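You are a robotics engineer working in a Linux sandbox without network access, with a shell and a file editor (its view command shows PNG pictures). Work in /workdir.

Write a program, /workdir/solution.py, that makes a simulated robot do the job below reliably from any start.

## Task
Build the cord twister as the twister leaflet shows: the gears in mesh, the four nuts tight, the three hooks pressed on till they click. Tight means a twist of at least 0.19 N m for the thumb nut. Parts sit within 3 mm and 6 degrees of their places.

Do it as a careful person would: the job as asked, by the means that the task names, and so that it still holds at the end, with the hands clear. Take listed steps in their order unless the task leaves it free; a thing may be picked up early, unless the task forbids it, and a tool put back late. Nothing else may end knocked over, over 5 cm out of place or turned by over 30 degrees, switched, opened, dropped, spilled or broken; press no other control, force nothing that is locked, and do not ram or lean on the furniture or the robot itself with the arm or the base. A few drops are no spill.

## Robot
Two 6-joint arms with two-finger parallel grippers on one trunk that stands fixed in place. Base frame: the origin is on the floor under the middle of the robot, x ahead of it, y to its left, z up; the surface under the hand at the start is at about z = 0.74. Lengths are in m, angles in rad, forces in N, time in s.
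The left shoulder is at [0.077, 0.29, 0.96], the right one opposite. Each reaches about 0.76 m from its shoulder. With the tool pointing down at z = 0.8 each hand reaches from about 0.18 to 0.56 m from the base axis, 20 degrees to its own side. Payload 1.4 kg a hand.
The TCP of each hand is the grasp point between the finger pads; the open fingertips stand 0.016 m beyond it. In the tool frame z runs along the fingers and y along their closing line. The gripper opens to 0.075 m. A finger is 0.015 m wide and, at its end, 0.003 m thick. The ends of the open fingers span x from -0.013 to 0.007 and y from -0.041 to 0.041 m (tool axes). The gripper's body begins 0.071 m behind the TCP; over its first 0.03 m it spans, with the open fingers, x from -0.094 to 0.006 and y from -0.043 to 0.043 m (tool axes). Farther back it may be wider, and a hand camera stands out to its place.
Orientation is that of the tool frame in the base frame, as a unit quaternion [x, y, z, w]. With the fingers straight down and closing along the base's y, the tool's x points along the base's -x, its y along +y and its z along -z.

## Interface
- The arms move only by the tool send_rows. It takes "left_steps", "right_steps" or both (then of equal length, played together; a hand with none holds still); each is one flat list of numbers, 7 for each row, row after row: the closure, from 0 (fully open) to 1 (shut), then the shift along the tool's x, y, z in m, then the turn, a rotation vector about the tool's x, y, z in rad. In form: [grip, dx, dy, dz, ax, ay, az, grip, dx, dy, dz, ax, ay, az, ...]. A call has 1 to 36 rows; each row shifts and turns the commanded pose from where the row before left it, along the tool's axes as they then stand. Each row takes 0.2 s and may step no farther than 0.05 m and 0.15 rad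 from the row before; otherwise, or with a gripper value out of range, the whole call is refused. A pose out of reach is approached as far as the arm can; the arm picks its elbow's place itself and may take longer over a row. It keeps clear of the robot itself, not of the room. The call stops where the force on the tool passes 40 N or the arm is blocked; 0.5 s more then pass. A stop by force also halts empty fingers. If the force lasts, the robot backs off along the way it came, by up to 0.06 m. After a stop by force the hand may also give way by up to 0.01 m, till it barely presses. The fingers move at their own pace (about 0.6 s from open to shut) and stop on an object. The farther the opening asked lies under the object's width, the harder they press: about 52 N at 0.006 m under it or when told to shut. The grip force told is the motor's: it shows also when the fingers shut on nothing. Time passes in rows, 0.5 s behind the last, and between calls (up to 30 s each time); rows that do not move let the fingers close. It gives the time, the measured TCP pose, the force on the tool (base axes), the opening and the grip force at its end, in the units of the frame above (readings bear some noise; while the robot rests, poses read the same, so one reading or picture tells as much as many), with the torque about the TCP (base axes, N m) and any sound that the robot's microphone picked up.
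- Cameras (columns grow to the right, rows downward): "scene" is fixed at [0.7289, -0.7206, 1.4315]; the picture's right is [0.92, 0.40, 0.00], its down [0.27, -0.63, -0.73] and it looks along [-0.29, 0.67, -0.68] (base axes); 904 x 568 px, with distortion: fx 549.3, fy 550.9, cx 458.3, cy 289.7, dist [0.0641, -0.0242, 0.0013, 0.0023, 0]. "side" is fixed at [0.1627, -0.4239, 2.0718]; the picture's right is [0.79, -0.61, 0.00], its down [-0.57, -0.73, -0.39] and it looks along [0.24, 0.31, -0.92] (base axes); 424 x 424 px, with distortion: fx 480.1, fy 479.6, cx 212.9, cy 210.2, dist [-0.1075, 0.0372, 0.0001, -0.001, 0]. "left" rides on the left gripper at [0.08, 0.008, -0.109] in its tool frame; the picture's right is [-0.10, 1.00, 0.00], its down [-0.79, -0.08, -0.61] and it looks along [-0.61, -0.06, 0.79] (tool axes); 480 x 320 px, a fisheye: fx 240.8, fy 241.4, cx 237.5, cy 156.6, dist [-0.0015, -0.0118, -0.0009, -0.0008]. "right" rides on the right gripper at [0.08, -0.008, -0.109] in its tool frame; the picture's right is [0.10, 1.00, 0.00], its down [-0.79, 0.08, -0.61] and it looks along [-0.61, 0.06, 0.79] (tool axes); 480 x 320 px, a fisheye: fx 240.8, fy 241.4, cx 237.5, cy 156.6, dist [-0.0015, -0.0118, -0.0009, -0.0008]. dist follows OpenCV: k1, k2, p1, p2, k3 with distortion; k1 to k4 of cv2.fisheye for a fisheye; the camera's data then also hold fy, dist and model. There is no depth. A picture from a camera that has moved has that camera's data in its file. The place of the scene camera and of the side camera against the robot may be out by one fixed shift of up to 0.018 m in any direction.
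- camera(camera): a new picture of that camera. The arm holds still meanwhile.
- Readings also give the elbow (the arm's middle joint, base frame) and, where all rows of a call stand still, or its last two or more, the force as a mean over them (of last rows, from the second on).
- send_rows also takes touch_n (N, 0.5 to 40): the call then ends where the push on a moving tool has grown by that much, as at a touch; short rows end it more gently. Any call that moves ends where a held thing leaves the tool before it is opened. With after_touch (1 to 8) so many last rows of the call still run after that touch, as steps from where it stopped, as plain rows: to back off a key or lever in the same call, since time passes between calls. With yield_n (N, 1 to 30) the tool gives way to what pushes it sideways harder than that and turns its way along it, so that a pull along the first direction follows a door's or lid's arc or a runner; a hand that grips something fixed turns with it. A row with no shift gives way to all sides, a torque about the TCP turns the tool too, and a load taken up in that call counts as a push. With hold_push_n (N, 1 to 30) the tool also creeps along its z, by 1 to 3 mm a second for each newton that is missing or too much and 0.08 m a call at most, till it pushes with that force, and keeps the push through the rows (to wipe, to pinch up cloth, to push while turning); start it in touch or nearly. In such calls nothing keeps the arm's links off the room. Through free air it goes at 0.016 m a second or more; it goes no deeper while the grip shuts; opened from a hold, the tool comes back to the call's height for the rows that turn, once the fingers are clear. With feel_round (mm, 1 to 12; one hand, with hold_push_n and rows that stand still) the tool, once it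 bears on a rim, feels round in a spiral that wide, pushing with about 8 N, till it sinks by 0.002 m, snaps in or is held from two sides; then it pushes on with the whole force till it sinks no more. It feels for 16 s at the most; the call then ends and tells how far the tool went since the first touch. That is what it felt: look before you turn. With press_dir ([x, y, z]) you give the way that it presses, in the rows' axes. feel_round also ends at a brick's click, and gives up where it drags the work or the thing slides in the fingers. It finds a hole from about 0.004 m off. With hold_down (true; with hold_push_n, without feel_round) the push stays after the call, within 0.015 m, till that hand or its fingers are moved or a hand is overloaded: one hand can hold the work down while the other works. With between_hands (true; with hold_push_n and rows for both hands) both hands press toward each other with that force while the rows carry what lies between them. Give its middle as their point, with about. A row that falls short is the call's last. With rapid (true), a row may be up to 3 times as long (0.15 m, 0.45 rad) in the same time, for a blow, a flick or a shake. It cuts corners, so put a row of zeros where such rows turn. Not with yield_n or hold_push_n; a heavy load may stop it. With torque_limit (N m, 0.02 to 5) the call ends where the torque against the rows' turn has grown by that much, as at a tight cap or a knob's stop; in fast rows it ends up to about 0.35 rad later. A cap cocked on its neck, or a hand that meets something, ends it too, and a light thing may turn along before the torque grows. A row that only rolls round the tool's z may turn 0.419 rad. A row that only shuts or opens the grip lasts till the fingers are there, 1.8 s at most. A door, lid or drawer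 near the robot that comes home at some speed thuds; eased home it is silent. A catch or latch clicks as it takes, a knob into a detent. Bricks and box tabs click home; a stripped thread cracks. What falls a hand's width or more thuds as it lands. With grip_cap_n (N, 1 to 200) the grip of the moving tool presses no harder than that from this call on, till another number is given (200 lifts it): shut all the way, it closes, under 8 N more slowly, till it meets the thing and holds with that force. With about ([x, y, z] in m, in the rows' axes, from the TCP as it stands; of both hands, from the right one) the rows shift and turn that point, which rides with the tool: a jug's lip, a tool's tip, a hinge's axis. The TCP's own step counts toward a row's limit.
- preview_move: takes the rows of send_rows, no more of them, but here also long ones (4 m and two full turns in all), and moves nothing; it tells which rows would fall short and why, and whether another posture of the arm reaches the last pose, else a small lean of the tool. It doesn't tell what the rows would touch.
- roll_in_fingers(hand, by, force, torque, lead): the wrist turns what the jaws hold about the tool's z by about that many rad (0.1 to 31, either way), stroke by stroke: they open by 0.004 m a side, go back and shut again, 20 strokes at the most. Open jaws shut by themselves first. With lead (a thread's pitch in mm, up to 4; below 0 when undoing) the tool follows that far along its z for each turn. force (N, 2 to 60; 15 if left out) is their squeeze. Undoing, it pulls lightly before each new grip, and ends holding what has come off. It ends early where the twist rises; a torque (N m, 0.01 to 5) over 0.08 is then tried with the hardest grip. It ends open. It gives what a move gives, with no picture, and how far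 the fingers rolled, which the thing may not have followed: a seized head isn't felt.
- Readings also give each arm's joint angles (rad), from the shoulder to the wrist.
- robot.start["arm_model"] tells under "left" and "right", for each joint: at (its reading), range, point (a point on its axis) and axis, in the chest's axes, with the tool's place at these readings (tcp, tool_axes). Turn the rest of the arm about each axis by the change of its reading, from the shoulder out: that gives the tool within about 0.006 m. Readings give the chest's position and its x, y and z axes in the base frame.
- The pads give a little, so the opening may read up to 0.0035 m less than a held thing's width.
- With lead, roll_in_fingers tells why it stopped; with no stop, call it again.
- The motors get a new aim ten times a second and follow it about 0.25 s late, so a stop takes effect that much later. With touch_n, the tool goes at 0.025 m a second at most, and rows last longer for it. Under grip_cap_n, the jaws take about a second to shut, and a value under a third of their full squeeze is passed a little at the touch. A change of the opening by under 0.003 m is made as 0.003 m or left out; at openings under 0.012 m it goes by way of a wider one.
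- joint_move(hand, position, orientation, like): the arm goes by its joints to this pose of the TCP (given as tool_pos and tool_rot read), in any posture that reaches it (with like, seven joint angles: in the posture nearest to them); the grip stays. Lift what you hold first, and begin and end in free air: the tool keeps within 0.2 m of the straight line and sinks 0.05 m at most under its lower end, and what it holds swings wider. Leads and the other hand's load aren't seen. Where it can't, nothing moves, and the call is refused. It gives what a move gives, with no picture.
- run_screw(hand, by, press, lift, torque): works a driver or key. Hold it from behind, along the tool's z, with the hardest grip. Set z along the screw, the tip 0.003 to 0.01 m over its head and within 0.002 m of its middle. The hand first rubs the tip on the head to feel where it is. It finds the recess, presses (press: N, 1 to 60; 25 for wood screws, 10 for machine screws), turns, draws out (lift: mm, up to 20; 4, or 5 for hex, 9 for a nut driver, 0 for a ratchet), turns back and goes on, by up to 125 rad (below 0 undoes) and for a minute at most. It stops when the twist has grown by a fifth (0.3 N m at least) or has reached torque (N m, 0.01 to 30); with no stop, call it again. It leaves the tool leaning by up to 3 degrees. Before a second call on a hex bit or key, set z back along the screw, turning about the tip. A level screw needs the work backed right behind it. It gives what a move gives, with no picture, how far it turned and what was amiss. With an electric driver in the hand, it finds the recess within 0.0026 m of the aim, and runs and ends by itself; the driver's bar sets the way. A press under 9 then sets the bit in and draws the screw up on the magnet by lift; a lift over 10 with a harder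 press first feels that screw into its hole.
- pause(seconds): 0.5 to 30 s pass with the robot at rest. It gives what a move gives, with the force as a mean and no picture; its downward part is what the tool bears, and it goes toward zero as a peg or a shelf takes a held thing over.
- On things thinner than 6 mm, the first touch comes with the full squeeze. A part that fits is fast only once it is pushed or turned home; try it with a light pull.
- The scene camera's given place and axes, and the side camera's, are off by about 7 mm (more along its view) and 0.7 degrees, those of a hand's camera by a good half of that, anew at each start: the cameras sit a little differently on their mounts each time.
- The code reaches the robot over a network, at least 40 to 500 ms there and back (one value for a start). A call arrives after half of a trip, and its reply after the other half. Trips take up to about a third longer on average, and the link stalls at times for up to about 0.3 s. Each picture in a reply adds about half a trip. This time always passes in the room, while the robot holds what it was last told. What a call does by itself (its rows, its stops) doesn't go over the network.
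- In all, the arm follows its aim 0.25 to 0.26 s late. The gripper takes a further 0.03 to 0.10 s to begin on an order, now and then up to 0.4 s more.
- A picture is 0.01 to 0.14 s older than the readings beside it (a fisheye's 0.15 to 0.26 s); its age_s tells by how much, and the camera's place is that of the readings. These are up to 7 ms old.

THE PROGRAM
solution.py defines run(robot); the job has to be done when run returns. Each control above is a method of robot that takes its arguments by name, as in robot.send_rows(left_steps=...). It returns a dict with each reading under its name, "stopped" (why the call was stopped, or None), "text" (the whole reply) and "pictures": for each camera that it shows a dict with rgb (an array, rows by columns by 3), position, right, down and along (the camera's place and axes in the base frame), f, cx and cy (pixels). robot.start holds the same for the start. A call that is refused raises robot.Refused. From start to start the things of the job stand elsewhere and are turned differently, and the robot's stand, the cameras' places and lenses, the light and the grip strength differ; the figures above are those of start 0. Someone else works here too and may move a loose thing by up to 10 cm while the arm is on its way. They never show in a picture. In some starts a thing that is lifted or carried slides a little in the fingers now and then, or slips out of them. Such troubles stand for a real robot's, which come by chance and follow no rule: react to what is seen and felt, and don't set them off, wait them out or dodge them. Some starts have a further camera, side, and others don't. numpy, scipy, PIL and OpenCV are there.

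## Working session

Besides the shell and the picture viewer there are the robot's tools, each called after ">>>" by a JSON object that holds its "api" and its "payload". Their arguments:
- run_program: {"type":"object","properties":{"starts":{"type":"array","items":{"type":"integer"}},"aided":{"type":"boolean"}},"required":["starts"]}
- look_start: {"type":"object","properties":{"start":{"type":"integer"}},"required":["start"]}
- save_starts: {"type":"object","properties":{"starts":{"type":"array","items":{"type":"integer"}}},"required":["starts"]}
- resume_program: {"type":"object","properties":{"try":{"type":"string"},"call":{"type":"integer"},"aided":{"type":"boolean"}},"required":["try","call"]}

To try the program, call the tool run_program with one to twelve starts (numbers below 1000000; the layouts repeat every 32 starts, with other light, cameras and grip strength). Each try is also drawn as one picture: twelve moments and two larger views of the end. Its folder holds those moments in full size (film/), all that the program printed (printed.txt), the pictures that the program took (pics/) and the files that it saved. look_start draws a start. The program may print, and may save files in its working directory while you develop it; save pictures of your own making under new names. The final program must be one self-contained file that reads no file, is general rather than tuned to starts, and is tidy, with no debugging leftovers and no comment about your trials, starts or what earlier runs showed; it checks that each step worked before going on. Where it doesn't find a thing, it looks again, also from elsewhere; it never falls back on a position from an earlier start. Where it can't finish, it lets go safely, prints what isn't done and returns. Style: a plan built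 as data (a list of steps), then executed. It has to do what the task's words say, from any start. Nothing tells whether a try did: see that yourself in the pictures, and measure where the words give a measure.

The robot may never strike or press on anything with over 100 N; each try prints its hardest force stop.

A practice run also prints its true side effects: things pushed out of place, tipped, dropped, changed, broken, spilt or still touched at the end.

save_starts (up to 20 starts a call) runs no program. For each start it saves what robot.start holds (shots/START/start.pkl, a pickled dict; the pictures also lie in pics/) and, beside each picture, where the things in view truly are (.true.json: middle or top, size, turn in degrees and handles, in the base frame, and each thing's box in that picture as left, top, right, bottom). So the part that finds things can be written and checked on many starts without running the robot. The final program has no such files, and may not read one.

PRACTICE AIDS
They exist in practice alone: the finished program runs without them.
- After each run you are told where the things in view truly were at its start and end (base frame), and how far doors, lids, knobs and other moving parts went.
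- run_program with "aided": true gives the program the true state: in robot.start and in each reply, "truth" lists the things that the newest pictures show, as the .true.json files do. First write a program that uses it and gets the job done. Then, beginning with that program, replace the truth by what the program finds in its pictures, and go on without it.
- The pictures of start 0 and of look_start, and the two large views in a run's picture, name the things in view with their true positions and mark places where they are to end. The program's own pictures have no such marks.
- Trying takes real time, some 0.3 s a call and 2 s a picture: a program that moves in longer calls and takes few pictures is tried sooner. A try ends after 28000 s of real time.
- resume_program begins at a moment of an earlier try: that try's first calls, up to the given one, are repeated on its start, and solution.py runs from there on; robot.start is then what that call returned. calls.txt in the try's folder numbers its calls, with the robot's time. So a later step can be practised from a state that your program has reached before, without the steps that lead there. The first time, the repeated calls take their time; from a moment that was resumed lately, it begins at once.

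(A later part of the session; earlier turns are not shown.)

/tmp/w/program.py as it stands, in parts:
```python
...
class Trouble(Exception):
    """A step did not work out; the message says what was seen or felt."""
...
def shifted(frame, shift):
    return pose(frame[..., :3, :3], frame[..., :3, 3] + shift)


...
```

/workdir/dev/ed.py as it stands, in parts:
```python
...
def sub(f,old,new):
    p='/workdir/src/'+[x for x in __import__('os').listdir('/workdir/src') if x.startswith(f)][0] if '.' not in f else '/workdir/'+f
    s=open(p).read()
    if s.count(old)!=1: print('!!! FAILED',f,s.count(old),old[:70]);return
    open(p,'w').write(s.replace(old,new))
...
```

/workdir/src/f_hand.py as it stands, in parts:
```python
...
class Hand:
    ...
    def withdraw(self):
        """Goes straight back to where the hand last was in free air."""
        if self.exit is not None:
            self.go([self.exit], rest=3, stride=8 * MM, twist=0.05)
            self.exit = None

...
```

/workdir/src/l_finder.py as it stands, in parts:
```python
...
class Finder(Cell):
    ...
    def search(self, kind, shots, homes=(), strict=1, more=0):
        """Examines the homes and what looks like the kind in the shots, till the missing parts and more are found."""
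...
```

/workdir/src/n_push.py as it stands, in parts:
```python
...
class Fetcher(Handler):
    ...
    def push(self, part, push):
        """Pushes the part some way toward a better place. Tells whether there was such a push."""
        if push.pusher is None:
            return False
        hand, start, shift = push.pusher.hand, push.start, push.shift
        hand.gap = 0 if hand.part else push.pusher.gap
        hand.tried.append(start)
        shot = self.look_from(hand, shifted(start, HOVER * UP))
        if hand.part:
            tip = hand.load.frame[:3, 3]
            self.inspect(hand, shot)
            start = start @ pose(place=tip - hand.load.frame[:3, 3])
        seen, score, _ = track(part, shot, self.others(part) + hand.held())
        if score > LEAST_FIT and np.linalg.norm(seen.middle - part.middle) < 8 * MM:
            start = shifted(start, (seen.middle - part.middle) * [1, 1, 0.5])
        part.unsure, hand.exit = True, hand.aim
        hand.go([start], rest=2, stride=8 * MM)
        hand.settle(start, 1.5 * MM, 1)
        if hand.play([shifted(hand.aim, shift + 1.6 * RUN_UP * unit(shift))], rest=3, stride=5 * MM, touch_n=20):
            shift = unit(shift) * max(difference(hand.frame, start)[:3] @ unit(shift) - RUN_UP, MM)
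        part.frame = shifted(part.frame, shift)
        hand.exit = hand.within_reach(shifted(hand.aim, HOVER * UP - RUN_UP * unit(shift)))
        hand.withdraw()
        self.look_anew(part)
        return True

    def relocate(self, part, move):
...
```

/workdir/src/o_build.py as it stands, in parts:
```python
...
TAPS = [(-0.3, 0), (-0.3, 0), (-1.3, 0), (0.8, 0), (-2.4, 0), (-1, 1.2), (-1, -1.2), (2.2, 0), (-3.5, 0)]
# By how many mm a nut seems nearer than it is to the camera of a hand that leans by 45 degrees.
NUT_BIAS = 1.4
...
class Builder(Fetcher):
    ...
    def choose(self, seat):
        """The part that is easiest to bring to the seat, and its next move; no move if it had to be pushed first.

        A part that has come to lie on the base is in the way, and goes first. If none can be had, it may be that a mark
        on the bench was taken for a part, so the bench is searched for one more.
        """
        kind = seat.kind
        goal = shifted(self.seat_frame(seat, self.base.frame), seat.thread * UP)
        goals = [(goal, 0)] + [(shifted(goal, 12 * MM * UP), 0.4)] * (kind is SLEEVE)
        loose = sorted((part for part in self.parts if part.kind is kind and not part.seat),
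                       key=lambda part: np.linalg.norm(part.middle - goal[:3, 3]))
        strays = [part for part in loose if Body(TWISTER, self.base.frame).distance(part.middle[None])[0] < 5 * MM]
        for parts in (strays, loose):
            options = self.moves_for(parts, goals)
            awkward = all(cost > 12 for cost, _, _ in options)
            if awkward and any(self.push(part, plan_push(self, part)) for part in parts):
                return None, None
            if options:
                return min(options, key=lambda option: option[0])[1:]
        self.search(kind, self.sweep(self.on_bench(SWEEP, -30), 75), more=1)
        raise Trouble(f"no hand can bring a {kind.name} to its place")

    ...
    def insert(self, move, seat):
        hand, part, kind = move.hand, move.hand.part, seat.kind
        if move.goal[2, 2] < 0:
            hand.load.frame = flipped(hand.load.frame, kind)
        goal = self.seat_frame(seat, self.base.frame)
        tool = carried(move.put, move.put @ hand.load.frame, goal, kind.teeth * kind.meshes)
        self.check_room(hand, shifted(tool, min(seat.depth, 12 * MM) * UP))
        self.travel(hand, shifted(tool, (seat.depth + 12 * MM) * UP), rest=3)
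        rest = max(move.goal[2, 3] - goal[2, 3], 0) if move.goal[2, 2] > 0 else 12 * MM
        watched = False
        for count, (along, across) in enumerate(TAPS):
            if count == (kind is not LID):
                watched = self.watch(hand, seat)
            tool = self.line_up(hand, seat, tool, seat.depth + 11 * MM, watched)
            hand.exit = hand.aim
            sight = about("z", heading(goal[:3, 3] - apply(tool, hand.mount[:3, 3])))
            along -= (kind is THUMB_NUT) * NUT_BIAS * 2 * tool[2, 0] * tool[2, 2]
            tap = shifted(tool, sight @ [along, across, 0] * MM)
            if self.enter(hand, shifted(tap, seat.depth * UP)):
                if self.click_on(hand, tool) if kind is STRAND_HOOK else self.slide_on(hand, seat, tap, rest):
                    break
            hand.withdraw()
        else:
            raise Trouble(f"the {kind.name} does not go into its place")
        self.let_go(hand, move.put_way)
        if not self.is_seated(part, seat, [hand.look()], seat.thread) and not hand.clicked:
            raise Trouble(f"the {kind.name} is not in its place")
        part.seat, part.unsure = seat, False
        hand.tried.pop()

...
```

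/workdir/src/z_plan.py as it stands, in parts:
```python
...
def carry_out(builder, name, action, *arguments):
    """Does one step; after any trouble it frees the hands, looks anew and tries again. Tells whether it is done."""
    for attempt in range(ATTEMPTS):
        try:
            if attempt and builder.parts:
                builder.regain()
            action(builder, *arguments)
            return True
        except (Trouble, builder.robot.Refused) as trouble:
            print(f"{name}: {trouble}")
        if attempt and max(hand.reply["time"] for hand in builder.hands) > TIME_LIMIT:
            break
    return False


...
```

```bash
cd /workdir && cat > dev/t93.py <<'E'
import glob,re,sys
for f in sorted(glob.glob('/workdir/runs/%s/log.txt'%sys.argv[1])):
    L=open(f).read().split('\n')
    for i,l in enumerate(L):
        if l.startswith('  CLICK'):
            j=i
            while not L[j].startswith('  EASE'): j-=1
            k=j
            while not L[k].startswith('  ENTER'): k-=1
            t=k
            while not L[t].startswith('  TAP'): t-=1
            p0=re.search(r'p=\[(.*?)\]',L[k+1]).group(1).split();m=re.search(r'p=\[(.*?)\] F=\[(.*?)\] T=\[(.*?)\]',L[j-1])
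            if not m: continue
            print(f.split('/')[3][4:],l.split()[1],'tilt',L[t].split()[-1],L[k+1].split()[3],'dz %.1f'%(float(m.group(1).split()[2])-float(p0[2])),'F',m.group(2),'T',m.group(3),'n',j-k-1)
E
python dev/t93.py '040_start*'
```

```text
start64 True tilt 76 l dz -10.8 F 3.1, -1.1, 15.1 T 0.05, -0.13, -0.05 n 8
start64 True tilt 70 l dz -5.4 F 1.3, -0.3, 16.9 T 0.34, -0.15, -0.01 n 7
start64 True tilt 21 r dz -4.4 F -0.2, -0.1, 13.0 T -0.02, 0.03, -0.01 n 7
start68 True tilt 66 l dz -12.6 F 5.9, -1.6, 16.1 T -0.04, -0.08, -0.02 n 8
start68 True tilt 81 l dz -7.6 F 0.8, 0.2, 18.3 T 0.05, -0.03, -0.05 n 8
start68 True tilt 33 l dz -7.3 F 3.5, -0.9, 15.7 T 0.03, -0.04, 0.0 n 8
start71 True tilt 76 l dz -4.8 F 2.3, -2.4, 13.3 T -0.11, 0.01, -0.06 n 5
start71 True tilt 83 r dz -8.6 F 0.4, 0.6, 13.9 T 0.1, -0.11, -0.02 n 5
start71 True tilt 70 r dz -5.9 F 0.4, 0.4, 12.7 T 0.12, 0.1, 0.02 n 6
start72 True tilt 76 l dz -20.4 F 1.9, -1.9, 25.8 T 1.3, 0.36, 0.16 n 15
start72 True tilt 83 r dz -10.0 F -0.2, 0.5, 14.4 T 0.11, -0.07, -0.02 n 5
start72 True tilt 77 l dz -9.8 F 2.4, -0.5, 13.1 T -0.06, -0.09, -0.01 n 6
start74 True tilt 78 r dz -10.2 F 2.3, 1.0, 14.7 T 0.13, -0.18, -0.03 n 7
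start74 True tilt 21 l dz -7.0 F 2.3, -0.5, 14.6 T 0.02, 0.01, -0.04 n 7
start74 True tilt 75 l dz -13.7 F 0.6, -1.2, 15.4 T -0.07, -0.05, 0.04 n 9
start77 True tilt 76 l dz -9.3 F 0.3, 0.3, 18.4 T -0.08, -0.13, 0.07 n 8
start77 True tilt 81 l dz -10.6 F 1.1, 0.6, 17.5 T 0.11, -0.1, -0.04 n 9
start77 True tilt 22 l dz -5.6 F -0.6, -0.2, 13.0 T 0.02, -0.04, -0.01 n 7
start78 True tilt 50 l dz -1.9 F -3.1, 1.7, 4.6 T 0.0, -0.07, 0.0 n 8
start78 True tilt 80 l dz -8.4 F -0.5, 0.2, 17.6 T 0.04, -0.2, -0.08 n 9
start78 True tilt 82 l dz -10.5 F -0.5, 0.1, 15.6 T 0.0, -0.04, 0.02 n 7
start81 True tilt 74 l dz -5.6 F 1.4, -0.3, 12.3 T -0.14, -0.02, 0.0 n 5
start81 True tilt 81 r dz -13.1 F 0.4, 0.2, 15.5 T 0.01, -0.09, 0.01 n 8
start81 True tilt 26 r dz -6.5 F 2.1, 1.3, 15.2 T -0.04, -0.08, -0.01 n 7
start84 False tilt 74 l dz -19.4 F -11.1, 5.0, 32.5 T -0.06, 0.93, -0.52 n 17
start84 False tilt 74 l dz -20.4 F -5.7, 3.8, 33.9 T 0.01, 1.06, -0.57 n 16
start84 False tilt 74 l dz -19.5 F 0.2, -0.6, 28.7 T 0.01, 0.78, -0.03 n 14
start84 False tilt 74 l dz -18.4 F -3.4, 2.5, 30.5 T 0.0, 0.85, -0.07 n 13
start84 False tilt 75 l dz -19.5 F -4.1, 2.7, 33.1 T -0.01, 1.03, -0.31 n 15
start84 False tilt 76 l dz -21.2 F -3.5, 2.6, 33.3 T -0.01, 1.0, -0.12 n 15
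start84 False tilt 74 l dz -19.7 F -4.9, 3.3, 32.0 T 0.05, 1.09, -0.4 n 16
start84 False tilt 75 l dz -20.0 F -7.3, 4.1, 33.2 T -0.03, 0.89, -0.48 n 16
start84 True tilt 65 r dz -9.2 F -0.5, 0.7, 13.7 T 0.13, -0.1, -0.03 n 7
start84 True tilt 82 r dz -10.4 F -0.3, 0.7, 17.5 T 0.08, -0.05, 0.02 n 6
start84 True tilt 75 l dz -10.9 F 6.9, -4.1, 12.6 T -0.02, -0.09, -0.02 n 7
start89 True tilt 31 l dz -7.4 F 2.3, -1.5, 16.0 T -0.1, -0.04, 0.0 n 8
start89 True tilt 81 r dz -12.2 F 3.0, 2.3, 14.3 T 0.11, -0.24, 0.0 n 7
start89 True tilt 20 l dz -6.1 F 2.5, -1.9, 15.9 T -0.02, -0.03, 0.01 n 7
start95 True tilt 70 r dz -13.9 F 2.6, 1.9, 14.3 T 0.18, -0.08, -0.04 n 8
start95 True tilt 77 l dz -4.2 F 1.3, -0.9, 15.8 T 0.12, -0.18, 0.03 n 6
start95 True tilt 27 l dz -4.7 F 1.1, 0.1, 16.6 T -0.04, -0.18, 0.01 n 7
```

```bash
cd /workdir && cat src/i_grasp.py src/g_space.py
```

```text
# ---------------------------------------------------------------- grasps

SPARE_GAP, THIN = 10 * MM, 10 * MM
FLIPPED = about("x", np.pi)


def pad_contact(points):
    """Which points (x, y, z in the tool's axes) lie between the finger pads."""
    x, z = points[..., 0] / MM, points[..., 2] / MM
    return (z < 15.5) & (z > -14) & (x < 6) & (x > np.interp(-z, -FINGER_CUTS[:, 0], FINGER_CUTS[:, 1]) + 1)


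class Kind:
    """A kind of part, of which the kit has count.

    It shows on the chart's layer colour, at the height over the bench. holds are the round sections (bottom, top,
    diameter) that the fingers may pinch. tilts are those at which it lies on a flat top, leans those at which it may
    lean on an edge. rests maps the tilts at which it may be let go to the tilts at which it then lies. teeth is how
    often its outline repeats in a turn, 0 if it is round. meshes tells that its turn matters, and flips that both
    ends are alike. proof is how well its outline has to fit the pictures.
    """

    def __init__(self, name, count, shape, colour, height, holds, tilts, leans=(), rests=(), teeth=0, meshes=False,
                 flips=False, proof=0.43):
        self.name, self.count, self.shape, self.colour, self.height = name, count, shape, colour, height * MM
        self.tilts, self.leans, self.rests = tilts, leans, dict(rests)
        self.teeth, self.meshes, self.flips, self.proof = teeth, meshes, flips, proof
        self.core = np.mean(holds[0][:2]) * MM * UP
        tables = [self.pinches(*np.array(hold) * MM) for hold in holds]
        self.grasps, self.widths, self.flaws = (np.concatenate(column) for column in zip(*tables))
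        self.slants = np.arctan2(self.grasps[:, 0, 2], -self.grasps[:, 2, 2])

    def pinches(self, bottom, top, width):
        """Tool poses in the part's axes that close along its y, with their widths and what each lacks in hold."""
        pads = np.array([(-4, 0, 0), (-2, 0, 5), (0, 0, 9), (0, 0, 12.5), (-4, 0, 12.5), (3, 0, 12.5)]) * MM
        heights = np.linspace(bottom + 2 * MM, top - 2 * MM, 2 + int((top - bottom) / (7 * MM)))
        tilt, pad, height = grid(np.radians(np.arange(-180, 180, 5)), np.arange(len(pads)), heights)
        axes = tool_axes(0, tilt)
        grasps = pose(axes, np.outer(height, UP) - (axes @ pads[pad][..., None])[..., 0])
        line = apply(inverse(grasps), np.outer(np.arange(bottom + 0.25 * MM, top, 0.5 * MM), UP))
        errors = 1.5 * MM * np.array([(1, 0, 0), (-1, 0, 0), (0, 0, 1), (0, 0, -1)])
        contact = np.min([pad_contact(line + error).sum(1) for error in errors], 0) * 0.5 * MM
        free = clearance(hand_balls(width + 4 * MM), grasps, [Body(self.shape, pose())])
        good = (contact > 1.9 * MM) & (free > 1.5 * MM)
        ahead = np.min([clearance(hand_balls(width + SPARE_GAP), shifted(grasps, 3 * MM * grasps[:, :3, :3] @ error),
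                                  [Body(self.shape, pose())]) for error in unit(errors[:3])], 0)
        on_hub = [clearance(hand_balls(width + 4 * MM), shifted(grasps, -sag * MM * UP), [Body(self.shape, pose())]) < 0
                  for sag in (2.5, 3.5, 4.5)]
        flaws = (1.5 * np.clip(1 - contact / (10 * MM), 0, 1) ** 2 + np.array([0, 0, 0.1, 0.5, 1.2, 1.2])[pad]
                 + 0.4 * np.clip(1 - ahead / (2 * MM), 0, 1) + 0.5 * (width < THIN) * np.sum(on_hub, 0))
        return grasps[good], np.full(good.sum(), width), flaws[good]


class Stances:
    """The ways in which the hands can hold a part at any of the given frames, each with a cost.

    The costs first count reach and height alone; check adds the nearness of obstacles.
    """

    def __init__(self, hands, kind, frames, grasps, widths):
        self.hands, self.kind, self.frames = hands, kind, frames
        rise = frames[:, 2, :3] @ grasps[:, :3, :3].transpose(2, 1, 0)
        at, grasp = np.nonzero((rise[2] < -0.15) & (rise[0] < 0.7) & (abs(rise[1]) < 0.55))
        floors = np.minimum(apply(frames, kind.shape.skin)[..., 2].min(1), MAT_LEVEL).clip(TABLE_LEVEL)
        columns = []
        for k, hand in enumerate(hands):
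            balls = hand.balls(20 * MM)
            balls = balls[ConvexHull(balls[:, :3]).vertices]
            for piece in np.array_split(np.arange(len(at)), 1 + len(at) // 20000):
                tools = frames[at[piece]] @ grasps[grasp[piece]]
                margin = hand.margin(tools)
                heights = tools[:, 2, 3:] + tools[:, 2, :3] @ balls[:, :3].T - balls[:, 3]
                room = np.minimum(heights.min(1) - TABLE_LEVEL, heights[:, balls[:, 2] > 0].min(1) - floors[at[piece]])
                good = (margin > 0.02) & (room > LEAST_ROOM)
                tools, piece = tools[good], piece[good]
                cost = (np.clip(1 - margin[good] / 0.4, 0, 1) ** 2 + 0.6 * (1 + tools[:, 2, 2])
                        + 2 * abs(tools[:, 2, 1]) + 0.05 * abs(hand.joints(tools)[:, 5]) + hand.staleness(tools))
                columns.append((np.full(len(piece), k), at[piece], grasp[piece], tools, cost, crowding(room[good])))
        self.hand, self.at, self.grasp, self.tools, self.plain, crowded = map(np.concatenate, zip(*columns))
        self.widths, self.cost = widths[self.grasp], self.plain + crowded
        self.checked, self.ways = np.zeros(len(self.cost), bool), np.tile(UP, (len(self.cost), 1))

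    def check(self, chosen, obstacles):
        """Finds the way in and out of the chosen stances, straight up or along the fingers, and their true costs."""
        own = [Body(self.kind.shape, pose())]
        for k, width in set(zip(self.hand[chosen], self.widths[chosen])):
            these = chosen[(self.hand[chosen] == k) & (self.widths[chosen] == width)]
            hand, tools = self.hands[k], self.tools[these]
            balls, bodies = hand.balls(width + SPARE_GAP), obstacles(hand)
            to_part = inverse(self.frames[self.at[these]])

            def scrapes(ways):
                return np.any([clearance(balls, to_part @ shifted(tools, s * MM * ways), own) < 1.5 * MM
                               for s in (6, 14, 24)], 0)

            ways = np.where(scrapes(UP)[:, None], -tools[:, :3, 2], UP)
            path = [tools, shifted(tools, 15 * MM * UP), shifted(tools, HOVER * ways)]
            room = np.min([clearance(balls, frames, bodies) - extra * MM for frames, extra in zip(path, (0, 1, 3))], 0)
            blocked = (room < LEAST_ROOM) | scrapes(ways) | (hand.margin(path[2]) < 0.01)
            self.cost[these] = np.where(blocked, np.inf, self.plain[these] + crowding(room))
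            self.checked[these], self.ways[these] = True, ways


HOVER, LEAST_ROOM = 35 * MM, 1.5 * MM


def crowding(room):
    return 2 * np.clip(1 - room / (6 * MM), 0, 1) ** 2


def spins(frame, start=0.0):
    return frame @ pose(about("z", start + np.radians(np.arange(0, 360, 10))))


def laid_on(shape, axes, spot):
    """The frame with these axes in which the shape stands on the spot."""
    middle, lowest = axes @ shape.middle, (shape.skin @ axes[2]).min()
    return pose(axes, spot - [middle[0], middle[1], lowest])


def resting_frames(kind, spot):
    """Frames in which the part may be let go on the spot, and a label of the pose that each one ends in."""
    frames, labels = [], []
    for (tilt, rest), sign, yaw in itertools.product(kind.rests.items(), (1, -1), range(0, 360, 20)):
        if tilt or sign > 0:
            frames.append(laid_on(kind.shape, about("z", yaw * DEG) @ about("y", sign * tilt * DEG), spot))
            labels.append((*spot, rest, (yaw + 90 - 90 * sign) % 360 if rest % 180 else 0))
    return frames, labels


class Move:
    """One pick and put: the hand, its pose and way out at either end, and the part's frame at the far end."""

    def __init__(self, part, stances, pick, put, final, cost):
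        self.hand, self.width = stances.hands[stances.hand[pick]], stances.widths[pick]
        self.pick, self.put, self.final, self.cost = stances.tools[pick], stances.tools[put], final, cost
        self.pick_way, self.put_way = stances.ways[pick], stances.ways[put]
        self.goal = self.put @ inverse(self.pick) @ part.frame


def plan_move(hands, part, goals, spots, obstacles, dislikes=None):
    """The first move of the cheapest chain that takes the part to a goal, setting it down on spots if need be.

    goals are pairs of a frame and a cost, and dislikes further costs of the kind's grasps for the last move.
    The search runs over poses of the part and grasps, linked by stances.
    """
    kind, axes = part.kind, part.frame[:3, :3]
    level = np.arctan2(-axes[2, 1], -axes[2, 0]) if abs(axes[2, 2]) < 0.99 else 0.0
    ends = [(frame, cost) for frame, cost in goals] + [(flipped(f, kind), cost) for f, cost in goals if kind.flips]
    frames = [spins(frame, level) for frame in [part.frame] + [frame for frame, _ in ends]]
    extra = np.repeat([0] + [cost for _, cost in ends], 36)
    places = [0] * 36 + [1] * 36 * len(ends)
    phases = list(np.arange(len(places)) % (36 // np.gcd(36, kind.teeth))) if kind.meshes else [0] * len(places)
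    names = {}
    for spot in spots:
        resting, labels = resting_frames(kind, spot)
        frames.append(np.array(resting).reshape(-1, 4, 4))
        places += [names.setdefault(label, 2 + len(names)) for label in labels]
    stances = Stances(hands, kind, np.concatenate(frames), kind.grasps, kind.widths)
    padding = np.zeros(len(places) - len(extra), int)
    place, extra, phase = (np.r_[column, padding][stances.at] for column in (places, extra, phases))
    _, grasp = np.unique((phase * 2 + stances.hand) * len(kind.grasps) + stances.grasp, return_inverse=True)
    flaws = kind.flaws[stances.grasp]
    if dislikes is not None:
        extra = extra + (place == 1) * dislikes[stances.grasp]

    def least(index, values):
        found = np.full(max(len(names) + 2, index.max(initial=0) + 1), np.inf)
        np.minimum.at(found, index, values)
        return found

    def spread_from(source, leave, arrive):
        """Least costs from the source pose to each stance's pose and grasp."""
        at_pose = np.where(np.arange(len(names) + 2) == source, 0, np.inf)
        for _ in range(4 if spots else 1):
            in_hand = least(grasp, at_pose[place] + leave)
            at_pose = np.minimum(at_pose, least(place, in_hand[grasp] + arrive))
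        return at_pose[place], in_hand[grasp]

    for _ in range(200):
        picks = np.where(place == 1, np.inf, stances.cost + flaws + 3 * (place > 1))
        puts = np.where(place == 0, np.inf, stances.cost + extra)
        before_pick, before_put = spread_from(0, picks, puts)
        after_put, after_pick = spread_from(1, puts, picks)
        through = np.minimum(before_pick + picks + after_pick, before_put + puts + after_put)
        best = through.min(initial=np.inf)
        if np.isinf(best):
            return None
        if np.all(stances.checked[through < best + 1e-6]):
            pick = np.where(place == 0, picks + after_pick, np.inf).argmin()
            put = np.where(grasp == grasp[pick], puts + after_put, np.inf).argmin()
            return Move(part, stances, pick, put, place[put] == 1, best)
        waiting = np.flatnonzero(~stances.checked & np.isfinite(through))
        stances.check(waiting[np.argsort(through[waiting])[:150]], obstacles)
    return None


def flipped(frame, kind):
    return frame @ pose(FLIPPED, 2 * kind.shape.middle[2] * UP)


DRIVE = Kind("drive gear", 1, DRIVE_GEAR, "red", 30, [(43.2, 54.5, 15.8), (54.5, 68, 7.4), (34, 43.2, 53.5)],
             (0, 54, 133), (40, 68, 106, 120), {54: 54, 40: 54, 70: 54}, teeth=20)
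PINION = Kind("small gear", 3, SMALL_GEAR, "detail", 16, [(20.8, 32.2, 15.8), (32.2, 50, 7.4)],
              (0, 39, 115), (25, 55, 98, 128), {39: 39, 55: 39}, teeth=12, meshes=True)
SLEEVE = Kind("spacer", 4, SPACER, "dark", 14, [(0, 35.5, 15.8)],
              (0, 90), (74,), {0: 0, 90: 90, 180: 180}, flips=True, proof=0.56)
THUMB_NUT = Kind("thumb nut", 4, NUT, "yellow", 8, [(6, 14, 24.8)],
                 (0, 46, 90, 180), (14, 30, 60, 75, 110, 135, 160),
                 {0: 0, 12: 0, 50: 50, 65: 50, 90: 90, 100: 90, 180: 180}, proof=0.55)
STRAND_HOOK = Kind("hook", 3, HOOK, "detail", 8, [(0, 17, 17.4)],
                   (0, 90), (55, 73, 107), {0: 0, 12: 0, 90: 90}, teeth=1, proof=0.45)
LID = Kind("cover", 1, COVER, "yellow", 12, [(4, 22.5, 21.6)], (0,), teeth=1, meshes=True, proof=0.55)
KINDS = (LID, DRIVE, PINION, THUMB_NUT, SLEEVE, STRAND_HOOK)


class Part(Body):
    """A part of the kit. seat is where it has been fitted, and unsure tells that it may have moved."""

    def __init__(self, kind, frame, doubt):
        super().__init__(kind.shape, frame, doubt)
        self.kind, self.seat, self.unsure = kind, None, False

# ---------------------------------------------------------------- free space

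def between(start, goal, count):
    return nudged(start, np.linspace(0, 1, count + 1)[:, None] * difference(goal, start))


def lengths(path, place, spin):
    """The lengths of a path's pieces, in units of place metres or spin radians, whichever is more."""
    steps = difference(path[1:], path[:-1])
    return np.maximum(np.linalg.norm(steps[:, :3], axis=1) / place, np.linalg.norm(steps[:, 3:], axis=1) / spin)


def clearance(balls, frames, bodies):
    """For each frame, the least gap between the balls that ride on it and the bodies."""
    points = apply(frames, balls[:, :3])
    low, high = points.min((0, 1)), points.max((0, 1))
    least = np.full(len(frames), 0.05)
    for body in bodies:
        if np.linalg.norm(body.middle - np.clip(body.middle, low, high)) < body.shape.radius + 0.1:
            near = body.distance(frames[:, :3, 3], 0.35) < 0.35
            gaps = body.distance(points[near], 0.1) - balls[:, 3]
            least[near] = np.minimum(least[near], gaps.min(1, initial=1))
    return least


def route(hand, start, goal, bodies, least_level, room=20 * MM):
    """Waypoints from start to goal that keep the hand and its load off the bodies; None if there are none."""
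    balls = hand.balls(max(hand.gap, hand.width), hand.load)

    def raised(frames, level):
        lift = np.maximum(level - lowest_point(balls, frames), 0)
        return hand.within_reach(shifted(frames, np.outer(lift, UP)))

    short = np.linalg.norm(goal[:2, 3] - start[:2, 3]) < 40 * MM
    options = []
    for level in [0] * int(short) + list(np.arange(least_level, 0.97, 0.025)):
        first, last = hand.allowed(raised(np.array([start, goal]), level))
        middle = raised(hand.frame_at(np.linspace(first, last, 3 + int(abs(last - first).max() / 0.025))), level)
        rise, sink = (between(a, b, 1 + int(lengths(np.array([a, b]), 8 * MM, 0.04)[0]))
                      for a, b in ((start, middle[0]), (middle[-1], goal)))
        path = np.concatenate([rise[:-1], middle, sink[1:]])
        gaps = clearance(balls, path, bodies)
        way = np.r_[0, np.cumsum(lengths(path, 1, 10))]
        lack = np.minimum(room, np.minimum(gaps[0] + 0.1 * way, gaps[-1] + 0.1 * (way[-1] - way))) - gaps
        if lack.max() < 2 * MM:
            return paced(path, gaps)
        if gaps[len(rise) - 1:].min() > min(gaps[-1], 4 * MM) - 2 * MM:
            options.append((lack[len(rise) - 1:].max() + 0.02 * level, path, gaps))
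    return paced(*min(options, key=lambda option: option[0])[1:]) if options else None


def paced(path, gaps):
    """Waypoints along the path, one for each row: the closer to something, the slower."""
    beats = np.r_[0, np.cumsum(lengths(path, np.clip(gaps[1:], 0.012, 0.043), 0.135))]
    at = np.interp(np.linspace(0, beats[-1], 2 + int(beats[-1])), beats, np.arange(len(path)))[1:]
    piece = np.minimum(at.astype(int), len(path) - 2)
    return nudged(path[piece], (at - piece)[:, None] * difference(path[piece + 1], path[piece]))


def viewpoints(hand, target, distances, rolls=(-80, -40, 0, 40, 80), sides=(0,)):
    """Reachable tool poses that put the target in the camera's view, with the lines of sight and their lengths."""
    sway, tilt, roll, lean, side, distance = grid(*map(np.radians, (range(-60, 61, 15), range(-20, 61, 10), rolls,
                                                                   (14, 21), sides)), distances)
    axes = tool_axes(heading(target - hand.arm.root) + sway, tilt) @ about("z", roll)
    sights = (axes @ unit(np.c_[-np.tan(lean), np.tan(side), np.ones(len(lean))])[..., None])[..., 0]
    frames = pose(axes, target - distance[:, None] * sights - axes @ hand.mount[:3, 3])
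    reached = hand.margin(frames) > 0.08
    return frames[reached], sights[reached], distance[reached]


def view_costs(sights, distances, elevation):
    return distances / 0.07 + abs(np.arcsin(-sights[:, 2]) - elevation) / (14 * DEG)


def lowest_point(balls, frames):
    return (frames[:, 2, 3:] + frames[:, 2, :3] @ balls[:, :3].T - balls[:, 3]).min(1)
```

```bash
cd /workdir && cat > dev/e200.py <<'E'
exec(open('/workdir/dev/ed.py').read())
sub('o_build','''        goals = [(goal, 0)] + [(shifted(goal, 12 * MM * UP), 0.4)] * (kind is SLEEVE)
''','''        goals = [(shifted(goal, rise * MM * UP), cost) for rise, cost in LEEWAYS.get(kind, [(0, 0)])]
''')
sub('o_build','''# By how many mm a nut seems''','''# Heights over the seat (mm) down to which the hand needs room, each with a cost. A spacer may be let go early, and
# the hand sags when it presses a hook on.
LEEWAYS = {SLEEVE: [(0, 0), (12, 0.4)], STRAND_HOOK: [(-3, 0), (0, 2)]}
# By how many mm a nut seems''')
sub('o_build','''        watched = False
''','''        watched, binds = False, 0
''')
sub('o_build','''                    break
            hand.withdraw()
        else:
''','''                    break
                binds += 1
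            hand.withdraw()
            if binds == 3:
                raise Trouble(f"the {kind.name} binds before it is down")
        else:
''')
sub('z_plan','except (Trouble, builder.robot.Refused) as trouble','except (Trouble, builder.robot.Refused, np.linalg.LinAlgError) as trouble')
E
python dev/e200.py && python dev/chk.py; cat dev/ed.py; cat src/n_push.py
```

```text
undefined {}
unused []
self.x undefined set()
attrs unused set()
long [] lines 2574
import sys
def sub(f,old,new):
    p='/workdir/src/'+[x for x in __import__('os').listdir('/workdir/src') if x.startswith(f)][0] if '.' not in f else '/workdir/'+f
    s=open(p).read()
    if s.count(old)!=1: print('!!! FAILED',f,s.count(old),old[:70]);return
    open(p,'w').write(s.replace(old,new))
def cut(f,start,end,new):
    p='/workdir/src/'+[x for x in __import__('os').listdir('/workdir/src') if x.startswith(f)][0] if '.' not in f else '/workdir/'+f
    s=open(p).read()
    if s.count(start)!=1: print('!!! FAILED',f,s.count(start),start[:70]);return
    i=s.index(start);j=s.index(end,i+1) if end else len(s)
    open(p,'w').write(s[:i]+new+s[j:])


# ---------------------------------------------------------------- parts that cannot be gripped where they lie

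TILE = 6 * MM
STRETCHES = np.array([10, 20, 30, 45, 60, 75, 90, 105, 120]) * MM


class Ways:
    """How long the way is for a pushed part, from each tile of the bench to a roomy place within easy reach."""

    def __init__(self, cell, part):
        self.base, self.start = cell.base, apply(part.frame, part.kind.core)
        x, y = np.meshgrid(*[np.arange(low, high, TILE) for low, high in BENCH.T], indexing="ij")
        points = apply(cell.base.frame, np.dstack([x, y, 0 * x]))
        level, radius = apply(part.frame, part.shape.skin)[:, 2].min(), 9 * MM

        def room(size):
            """How far a ball of this size on the part's level could be shifted, if it touches something."""
            centres = points * [1, 1, 0] + (level + size + 3 * MM) * UP
            return np.min([body.distance(centres) for body in cell.fixtures[2:3] + cell.others(part)], 0) - size

        far = np.min([np.linalg.norm((points - hand.arm.root)[..., :2], axis=-1) for hand in cell.hands], 0)
        near_part = np.linalg.norm((points - self.start)[..., :2], axis=-1) < 2 * TILE
        self.free = ((room(radius) > 0) | near_part) & (x > BENCH[0, 0] + 20 * MM)
        toll = (1 + (np.maximum(far - 0.6, 0) / 0.06) ** 2 + (room(22 * MM) < 0) + 3 * (room(radius) < 0)
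                + (bench_level(cell.base, points) < min(level - 4 * MM, MAT_LEVEL)) + 100 * ~self.free) * TILE
        self.length = np.where((far < 0.55) & (room(45 * MM) > 2.9 * MM) & (x > MAT.low[0] + 25 * MM), 0, 99.0)
        for _ in range(150):
            around = np.pad(self.length, 1, constant_values=99)
            for i, j in itertools.product(range(3), repeat=2):
                onward = around[i:i + len(x), j:j + len(x.T)] + toll * np.hypot(i - 1, j - 1)
                self.length = np.minimum(self.length, onward)

    def gains(self, way):
        """By how much each of the stretches in the direction way shortens the way; nothing beyond an obstacle."""
        local = apply(inverse(self.base.frame), self.start + np.outer(np.r_[0, STRETCHES], way))[:, :2]
        tiles = np.clip((local - BENCH[0]) / TILE, 0, np.array(self.free.shape) - 1).T
        length = map_coordinates(self.length, tiles, order=1)
        return (length[0] - length[1:]) * np.cumprod(self.free[tuple(tiles.round().astype(int))][1:])


class Pusher:
    """What a hand pushes with: a fingertip, or for more reach the end of a load, which is a body in the tool's axes."""

    def __init__(self, hand, gap, load=None):
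        self.hand, self.gap, self.balls = hand, gap, hand.balls(gap, load)
        self.front = hand_balls(gap)[hand_balls(gap)[:, 2] > -25 * MM]
        if load:
            rims = [ring_marks(x, y, z, radius, 3 * MM) for x, y, low, top, radius in load.shape.bulk.cylinders
                    for z in np.linspace(low, top, 2 + int((top - low) / (4 * MM)))]
            skin = apply(load.frame, np.vstack(rims)[:, :3])
            self.front = np.vstack([self.front[::4], np.c_[skin, np.zeros(len(skin))]])

    def poses(self, part, way, height):
        """Tool poses that put the tip at the height behind the part, and how broad the pusher's front is there."""
        hand, balls, core = self.hand, self.front, apply(part.frame, part.kind.core)
        sway, tilt, roll = grid(*map(np.radians, (range(-60, 61, 12), range(0, 76, 3), range(-120, 121, 12))))
        axes = tool_axes(heading(core - hand.arm.root) + sway, tilt) @ about("z", roll)
        axes = axes[hand.margin(pose(axes, core - axes @ balls[balls[:, 2].argmax(), :3])) > -0.15]
        frame = np.array([way, np.cross(UP, way), UP])
        ahead, aside, up = np.moveaxis(frame @ axes @ balls[:, :3].T, 1, 0)
        ahead, up = ahead + balls[:, 3], up - balls[:, 3]
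        tip, skin = up.argmin(1), (apply(part.frame, part.shape.skin) - core) @ frame.T
        rise = up - up.min(1, keepdims=True)
        low = (rise + height - core[2] < skin[:, 2].max()) & (abs(balls[:, 1] - balls[tip, 1:2]) < 30 * MM)
        foremost = np.where(low, ahead, -1).max(1)
        front = low & (ahead > foremost[:, None] - 2.5 * MM) & (rise < 12 * MM)
        left, right = np.where(front, aside, -1).max(1), np.where(front, aside, 1).min(1)
        places = np.c_[skin[:, 0].min() - RUN_UP - foremost, -(left + right) / 2, height - core[2] - up.min(1)]
        tools = pose(axes, core + places @ frame)
        good = front.any(1) & (balls[tip, 2] > 12 * MM) & (lowest_point(self.balls, tools) > height - 0.5 * MM)
        return tools[good], (left - right)[good]


RUN_UP = 5 * MM


class Push:
    """A straight push: the first tool pose, the shift, and by about how much it shortens the part's way."""

    def __init__(self, worth, pusher=None, start=None, shift=None):
        self.worth, self.pusher, self.start, self.shift = worth, pusher, start, shift


def plan_push(cell, part, pushers=(), skip=()):
    """The best push of the part, with the pushers or else with the hands as they are, as if skip were not there."""
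    pushers = pushers or [Pusher(hand, gap, hand.load) for hand in cell.hands
                          for gap in ([hand.width] if hand.part else [0, OPENING])]
    ways, extent = Ways(cell, part), apply(part.frame, part.shape.skin)[:, 2]
    heights = [height for height in extent.min() + np.array([4, 10.5, 22]) * MM if height < extent.max() - 3 * MM]
    headings = [(ways.gains(way), way) for way in about("z", np.radians(np.arange(0, 360, 15)))[:, :, 0]]
    best = Push(1 * MM)
    for gains, way in sorted(headings, key=lambda entry: -entry[0].max()):
        for height, pusher in itertools.product(heights, pushers):
            worth, hand = 1 - 25 * (height - heights[0]), pusher.hand
            if 0.75 * worth * gains.max() < best.worth:
                continue
            tools, fronts = pusher.poses(part, way, height)
            merit = worth * np.clip(0.4 + fronts / (16 * MM), 0, 1) / (1 + hand.staleness(tools))
            bodies, ease, alive = cell.obstacles(hand, [part, *skip]), np.ones(len(tools)), np.arange(len(tools))

            def sift(shift, bodies, balls=pusher.balls):
                """Those of the poses that are still worth trying after they have been tested at the shift."""
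                frames = shifted(tools[alive], shift)
                ease[alive] = np.minimum(ease[alive], np.interp(hand.margin(frames), [0.02, 0.021, 0.3], [0, 0.7, 1]))
                kept = merit[alive] * ease[alive] * gains.max() > best.worth
                room = clearance(balls, frames[kept], bodies) / MM if kept.any() else []
                roomy = np.interp(room, [-2, -1.9, 2, 3.4], [0, 0.15, 0.6, 1])
                ease[alive[kept]] = np.minimum(ease[alive[kept]], roomy)
                return alive[merit[alive] * ease[alive] * gains.max() > best.worth]

            alive = sift(0 * UP, bodies, pusher.balls[::7])
            alive = alive[np.argsort(-(merit * ease)[alive])[:300]]
            for rise in (0, 15 * MM, HOVER):
                alive = sift(rise * UP, bodies + [part])
            for stretch, gain in zip(STRETCHES[:gains.argmax() + 1], gains):
                alive = alive[fronts[alive] > (stretch - 45 * MM) / 7]
                alive = sift((stretch + RUN_UP) * way, bodies)
                for k in alive[np.argsort(-(merit * ease)[alive])[:1]]:
                    if merit[k] * ease[k] * gain > best.worth:
                        best = Push(merit[k] * ease[k] * gain, pusher, tools[k], stretch * way)
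    return best


def plan_rake(cell, part, gear, to_beat):
    """The move that takes the drive gear by its upper end, if its long shaft can then do better than to_beat."""
    dislikes = abs(DRIVE.slants - 45 * DEG) / (10 * DEG) + (65 * MM - DRIVE.grasps[:, 2, 3]) / (12 * MM)
    best = None
    for hand in cell.hands if to_beat < 45 * MM else []:
        move = plan_move([hand], gear, [(gear.frame, 0)], [], lambda hand: cell.obstacles(hand, [gear]), dislikes)
        if move:
            rake = Pusher(hand, move.width, Body(DRIVE_GEAR, inverse(move.pick) @ gear.frame))
            worth = plan_push(cell, part, [rake], [gear]).worth
            best, to_beat = (move, worth) if worth > to_beat else (best, to_beat)
    return best


class Fetcher(Handler):
    """Brings parts out of places where the fingers cannot get round them."""

    def push(self, part, push):
        """Pushes the part some way toward a better place. Tells whether there was such a push."""
        if push.pusher is None:
            return False
        hand, start, shift = push.pusher.hand, push.start, push.shift
        hand.gap = 0 if hand.part else push.pusher.gap
        hand.tried.append(start)
        shot = self.look_from(hand, shifted(start, HOVER * UP))
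        if hand.part:
            tip = hand.load.frame[:3, 3]
            self.inspect(hand, shot)
            start = start @ pose(place=tip - hand.load.frame[:3, 3])
        seen, score, _ = track(part, shot, self.others(part) + hand.held())
        if score > LEAST_FIT and np.linalg.norm(seen.middle - part.middle) < 8 * MM:
            start = shifted(start, (seen.middle - part.middle) * [1, 1, 0.5])
        part.unsure, hand.exit = True, hand.aim
        hand.go([start], rest=2, stride=8 * MM)
        hand.settle(start, 1.5 * MM, 1)
        if hand.play([shifted(hand.aim, shift + 1.6 * RUN_UP * unit(shift))], rest=3, stride=5 * MM, touch_n=20):
            shift = unit(shift) * max(difference(hand.frame, start)[:3] @ unit(shift) - RUN_UP, MM)
        part.frame = shifted(part.frame, shift)
        hand.exit = hand.within_reach(shifted(hand.aim, HOVER * UP - RUN_UP * unit(shift)))
        hand.withdraw()
        self.look_anew(part)
        return True

    def relocate(self, part, move):
        move.hand.tried.append(move.pick)
        self.pick(part, move)
        self.regain()

    def grip_on(self, part, bodies):
        """A move that takes the part where it lies, among the fixtures and the bodies."""
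        idle = {hand: self.obstacles(hand, self.parts) for hand in self.hands}
        return plan_move(self.hands, part, [(part.frame, 0)], [], lambda hand: idle[hand] + bodies)

    def shaded(self):
        """The parts that would be hard to grip when their turn comes, each with a move that takes it now."""
        far = [part for part in self.parts
               if part.kind in (SLEEVE, THUMB_NUT, STRAND_HOOK) and part.middle[0] > self.base.frame[0, 3]]
        twister, cover = [Body(TWISTER, self.base.frame)], [part for part in self.parts if part.kind is LID]
        return [(part, self.grip_on(part, [other for other in self.parts if other is not part]))
                for part in far if not is_easy(self.grip_on(part, twister + cover * (part.kind is SLEEVE)))]


def is_easy(move):
    return move is not None and move.cost < 6
```

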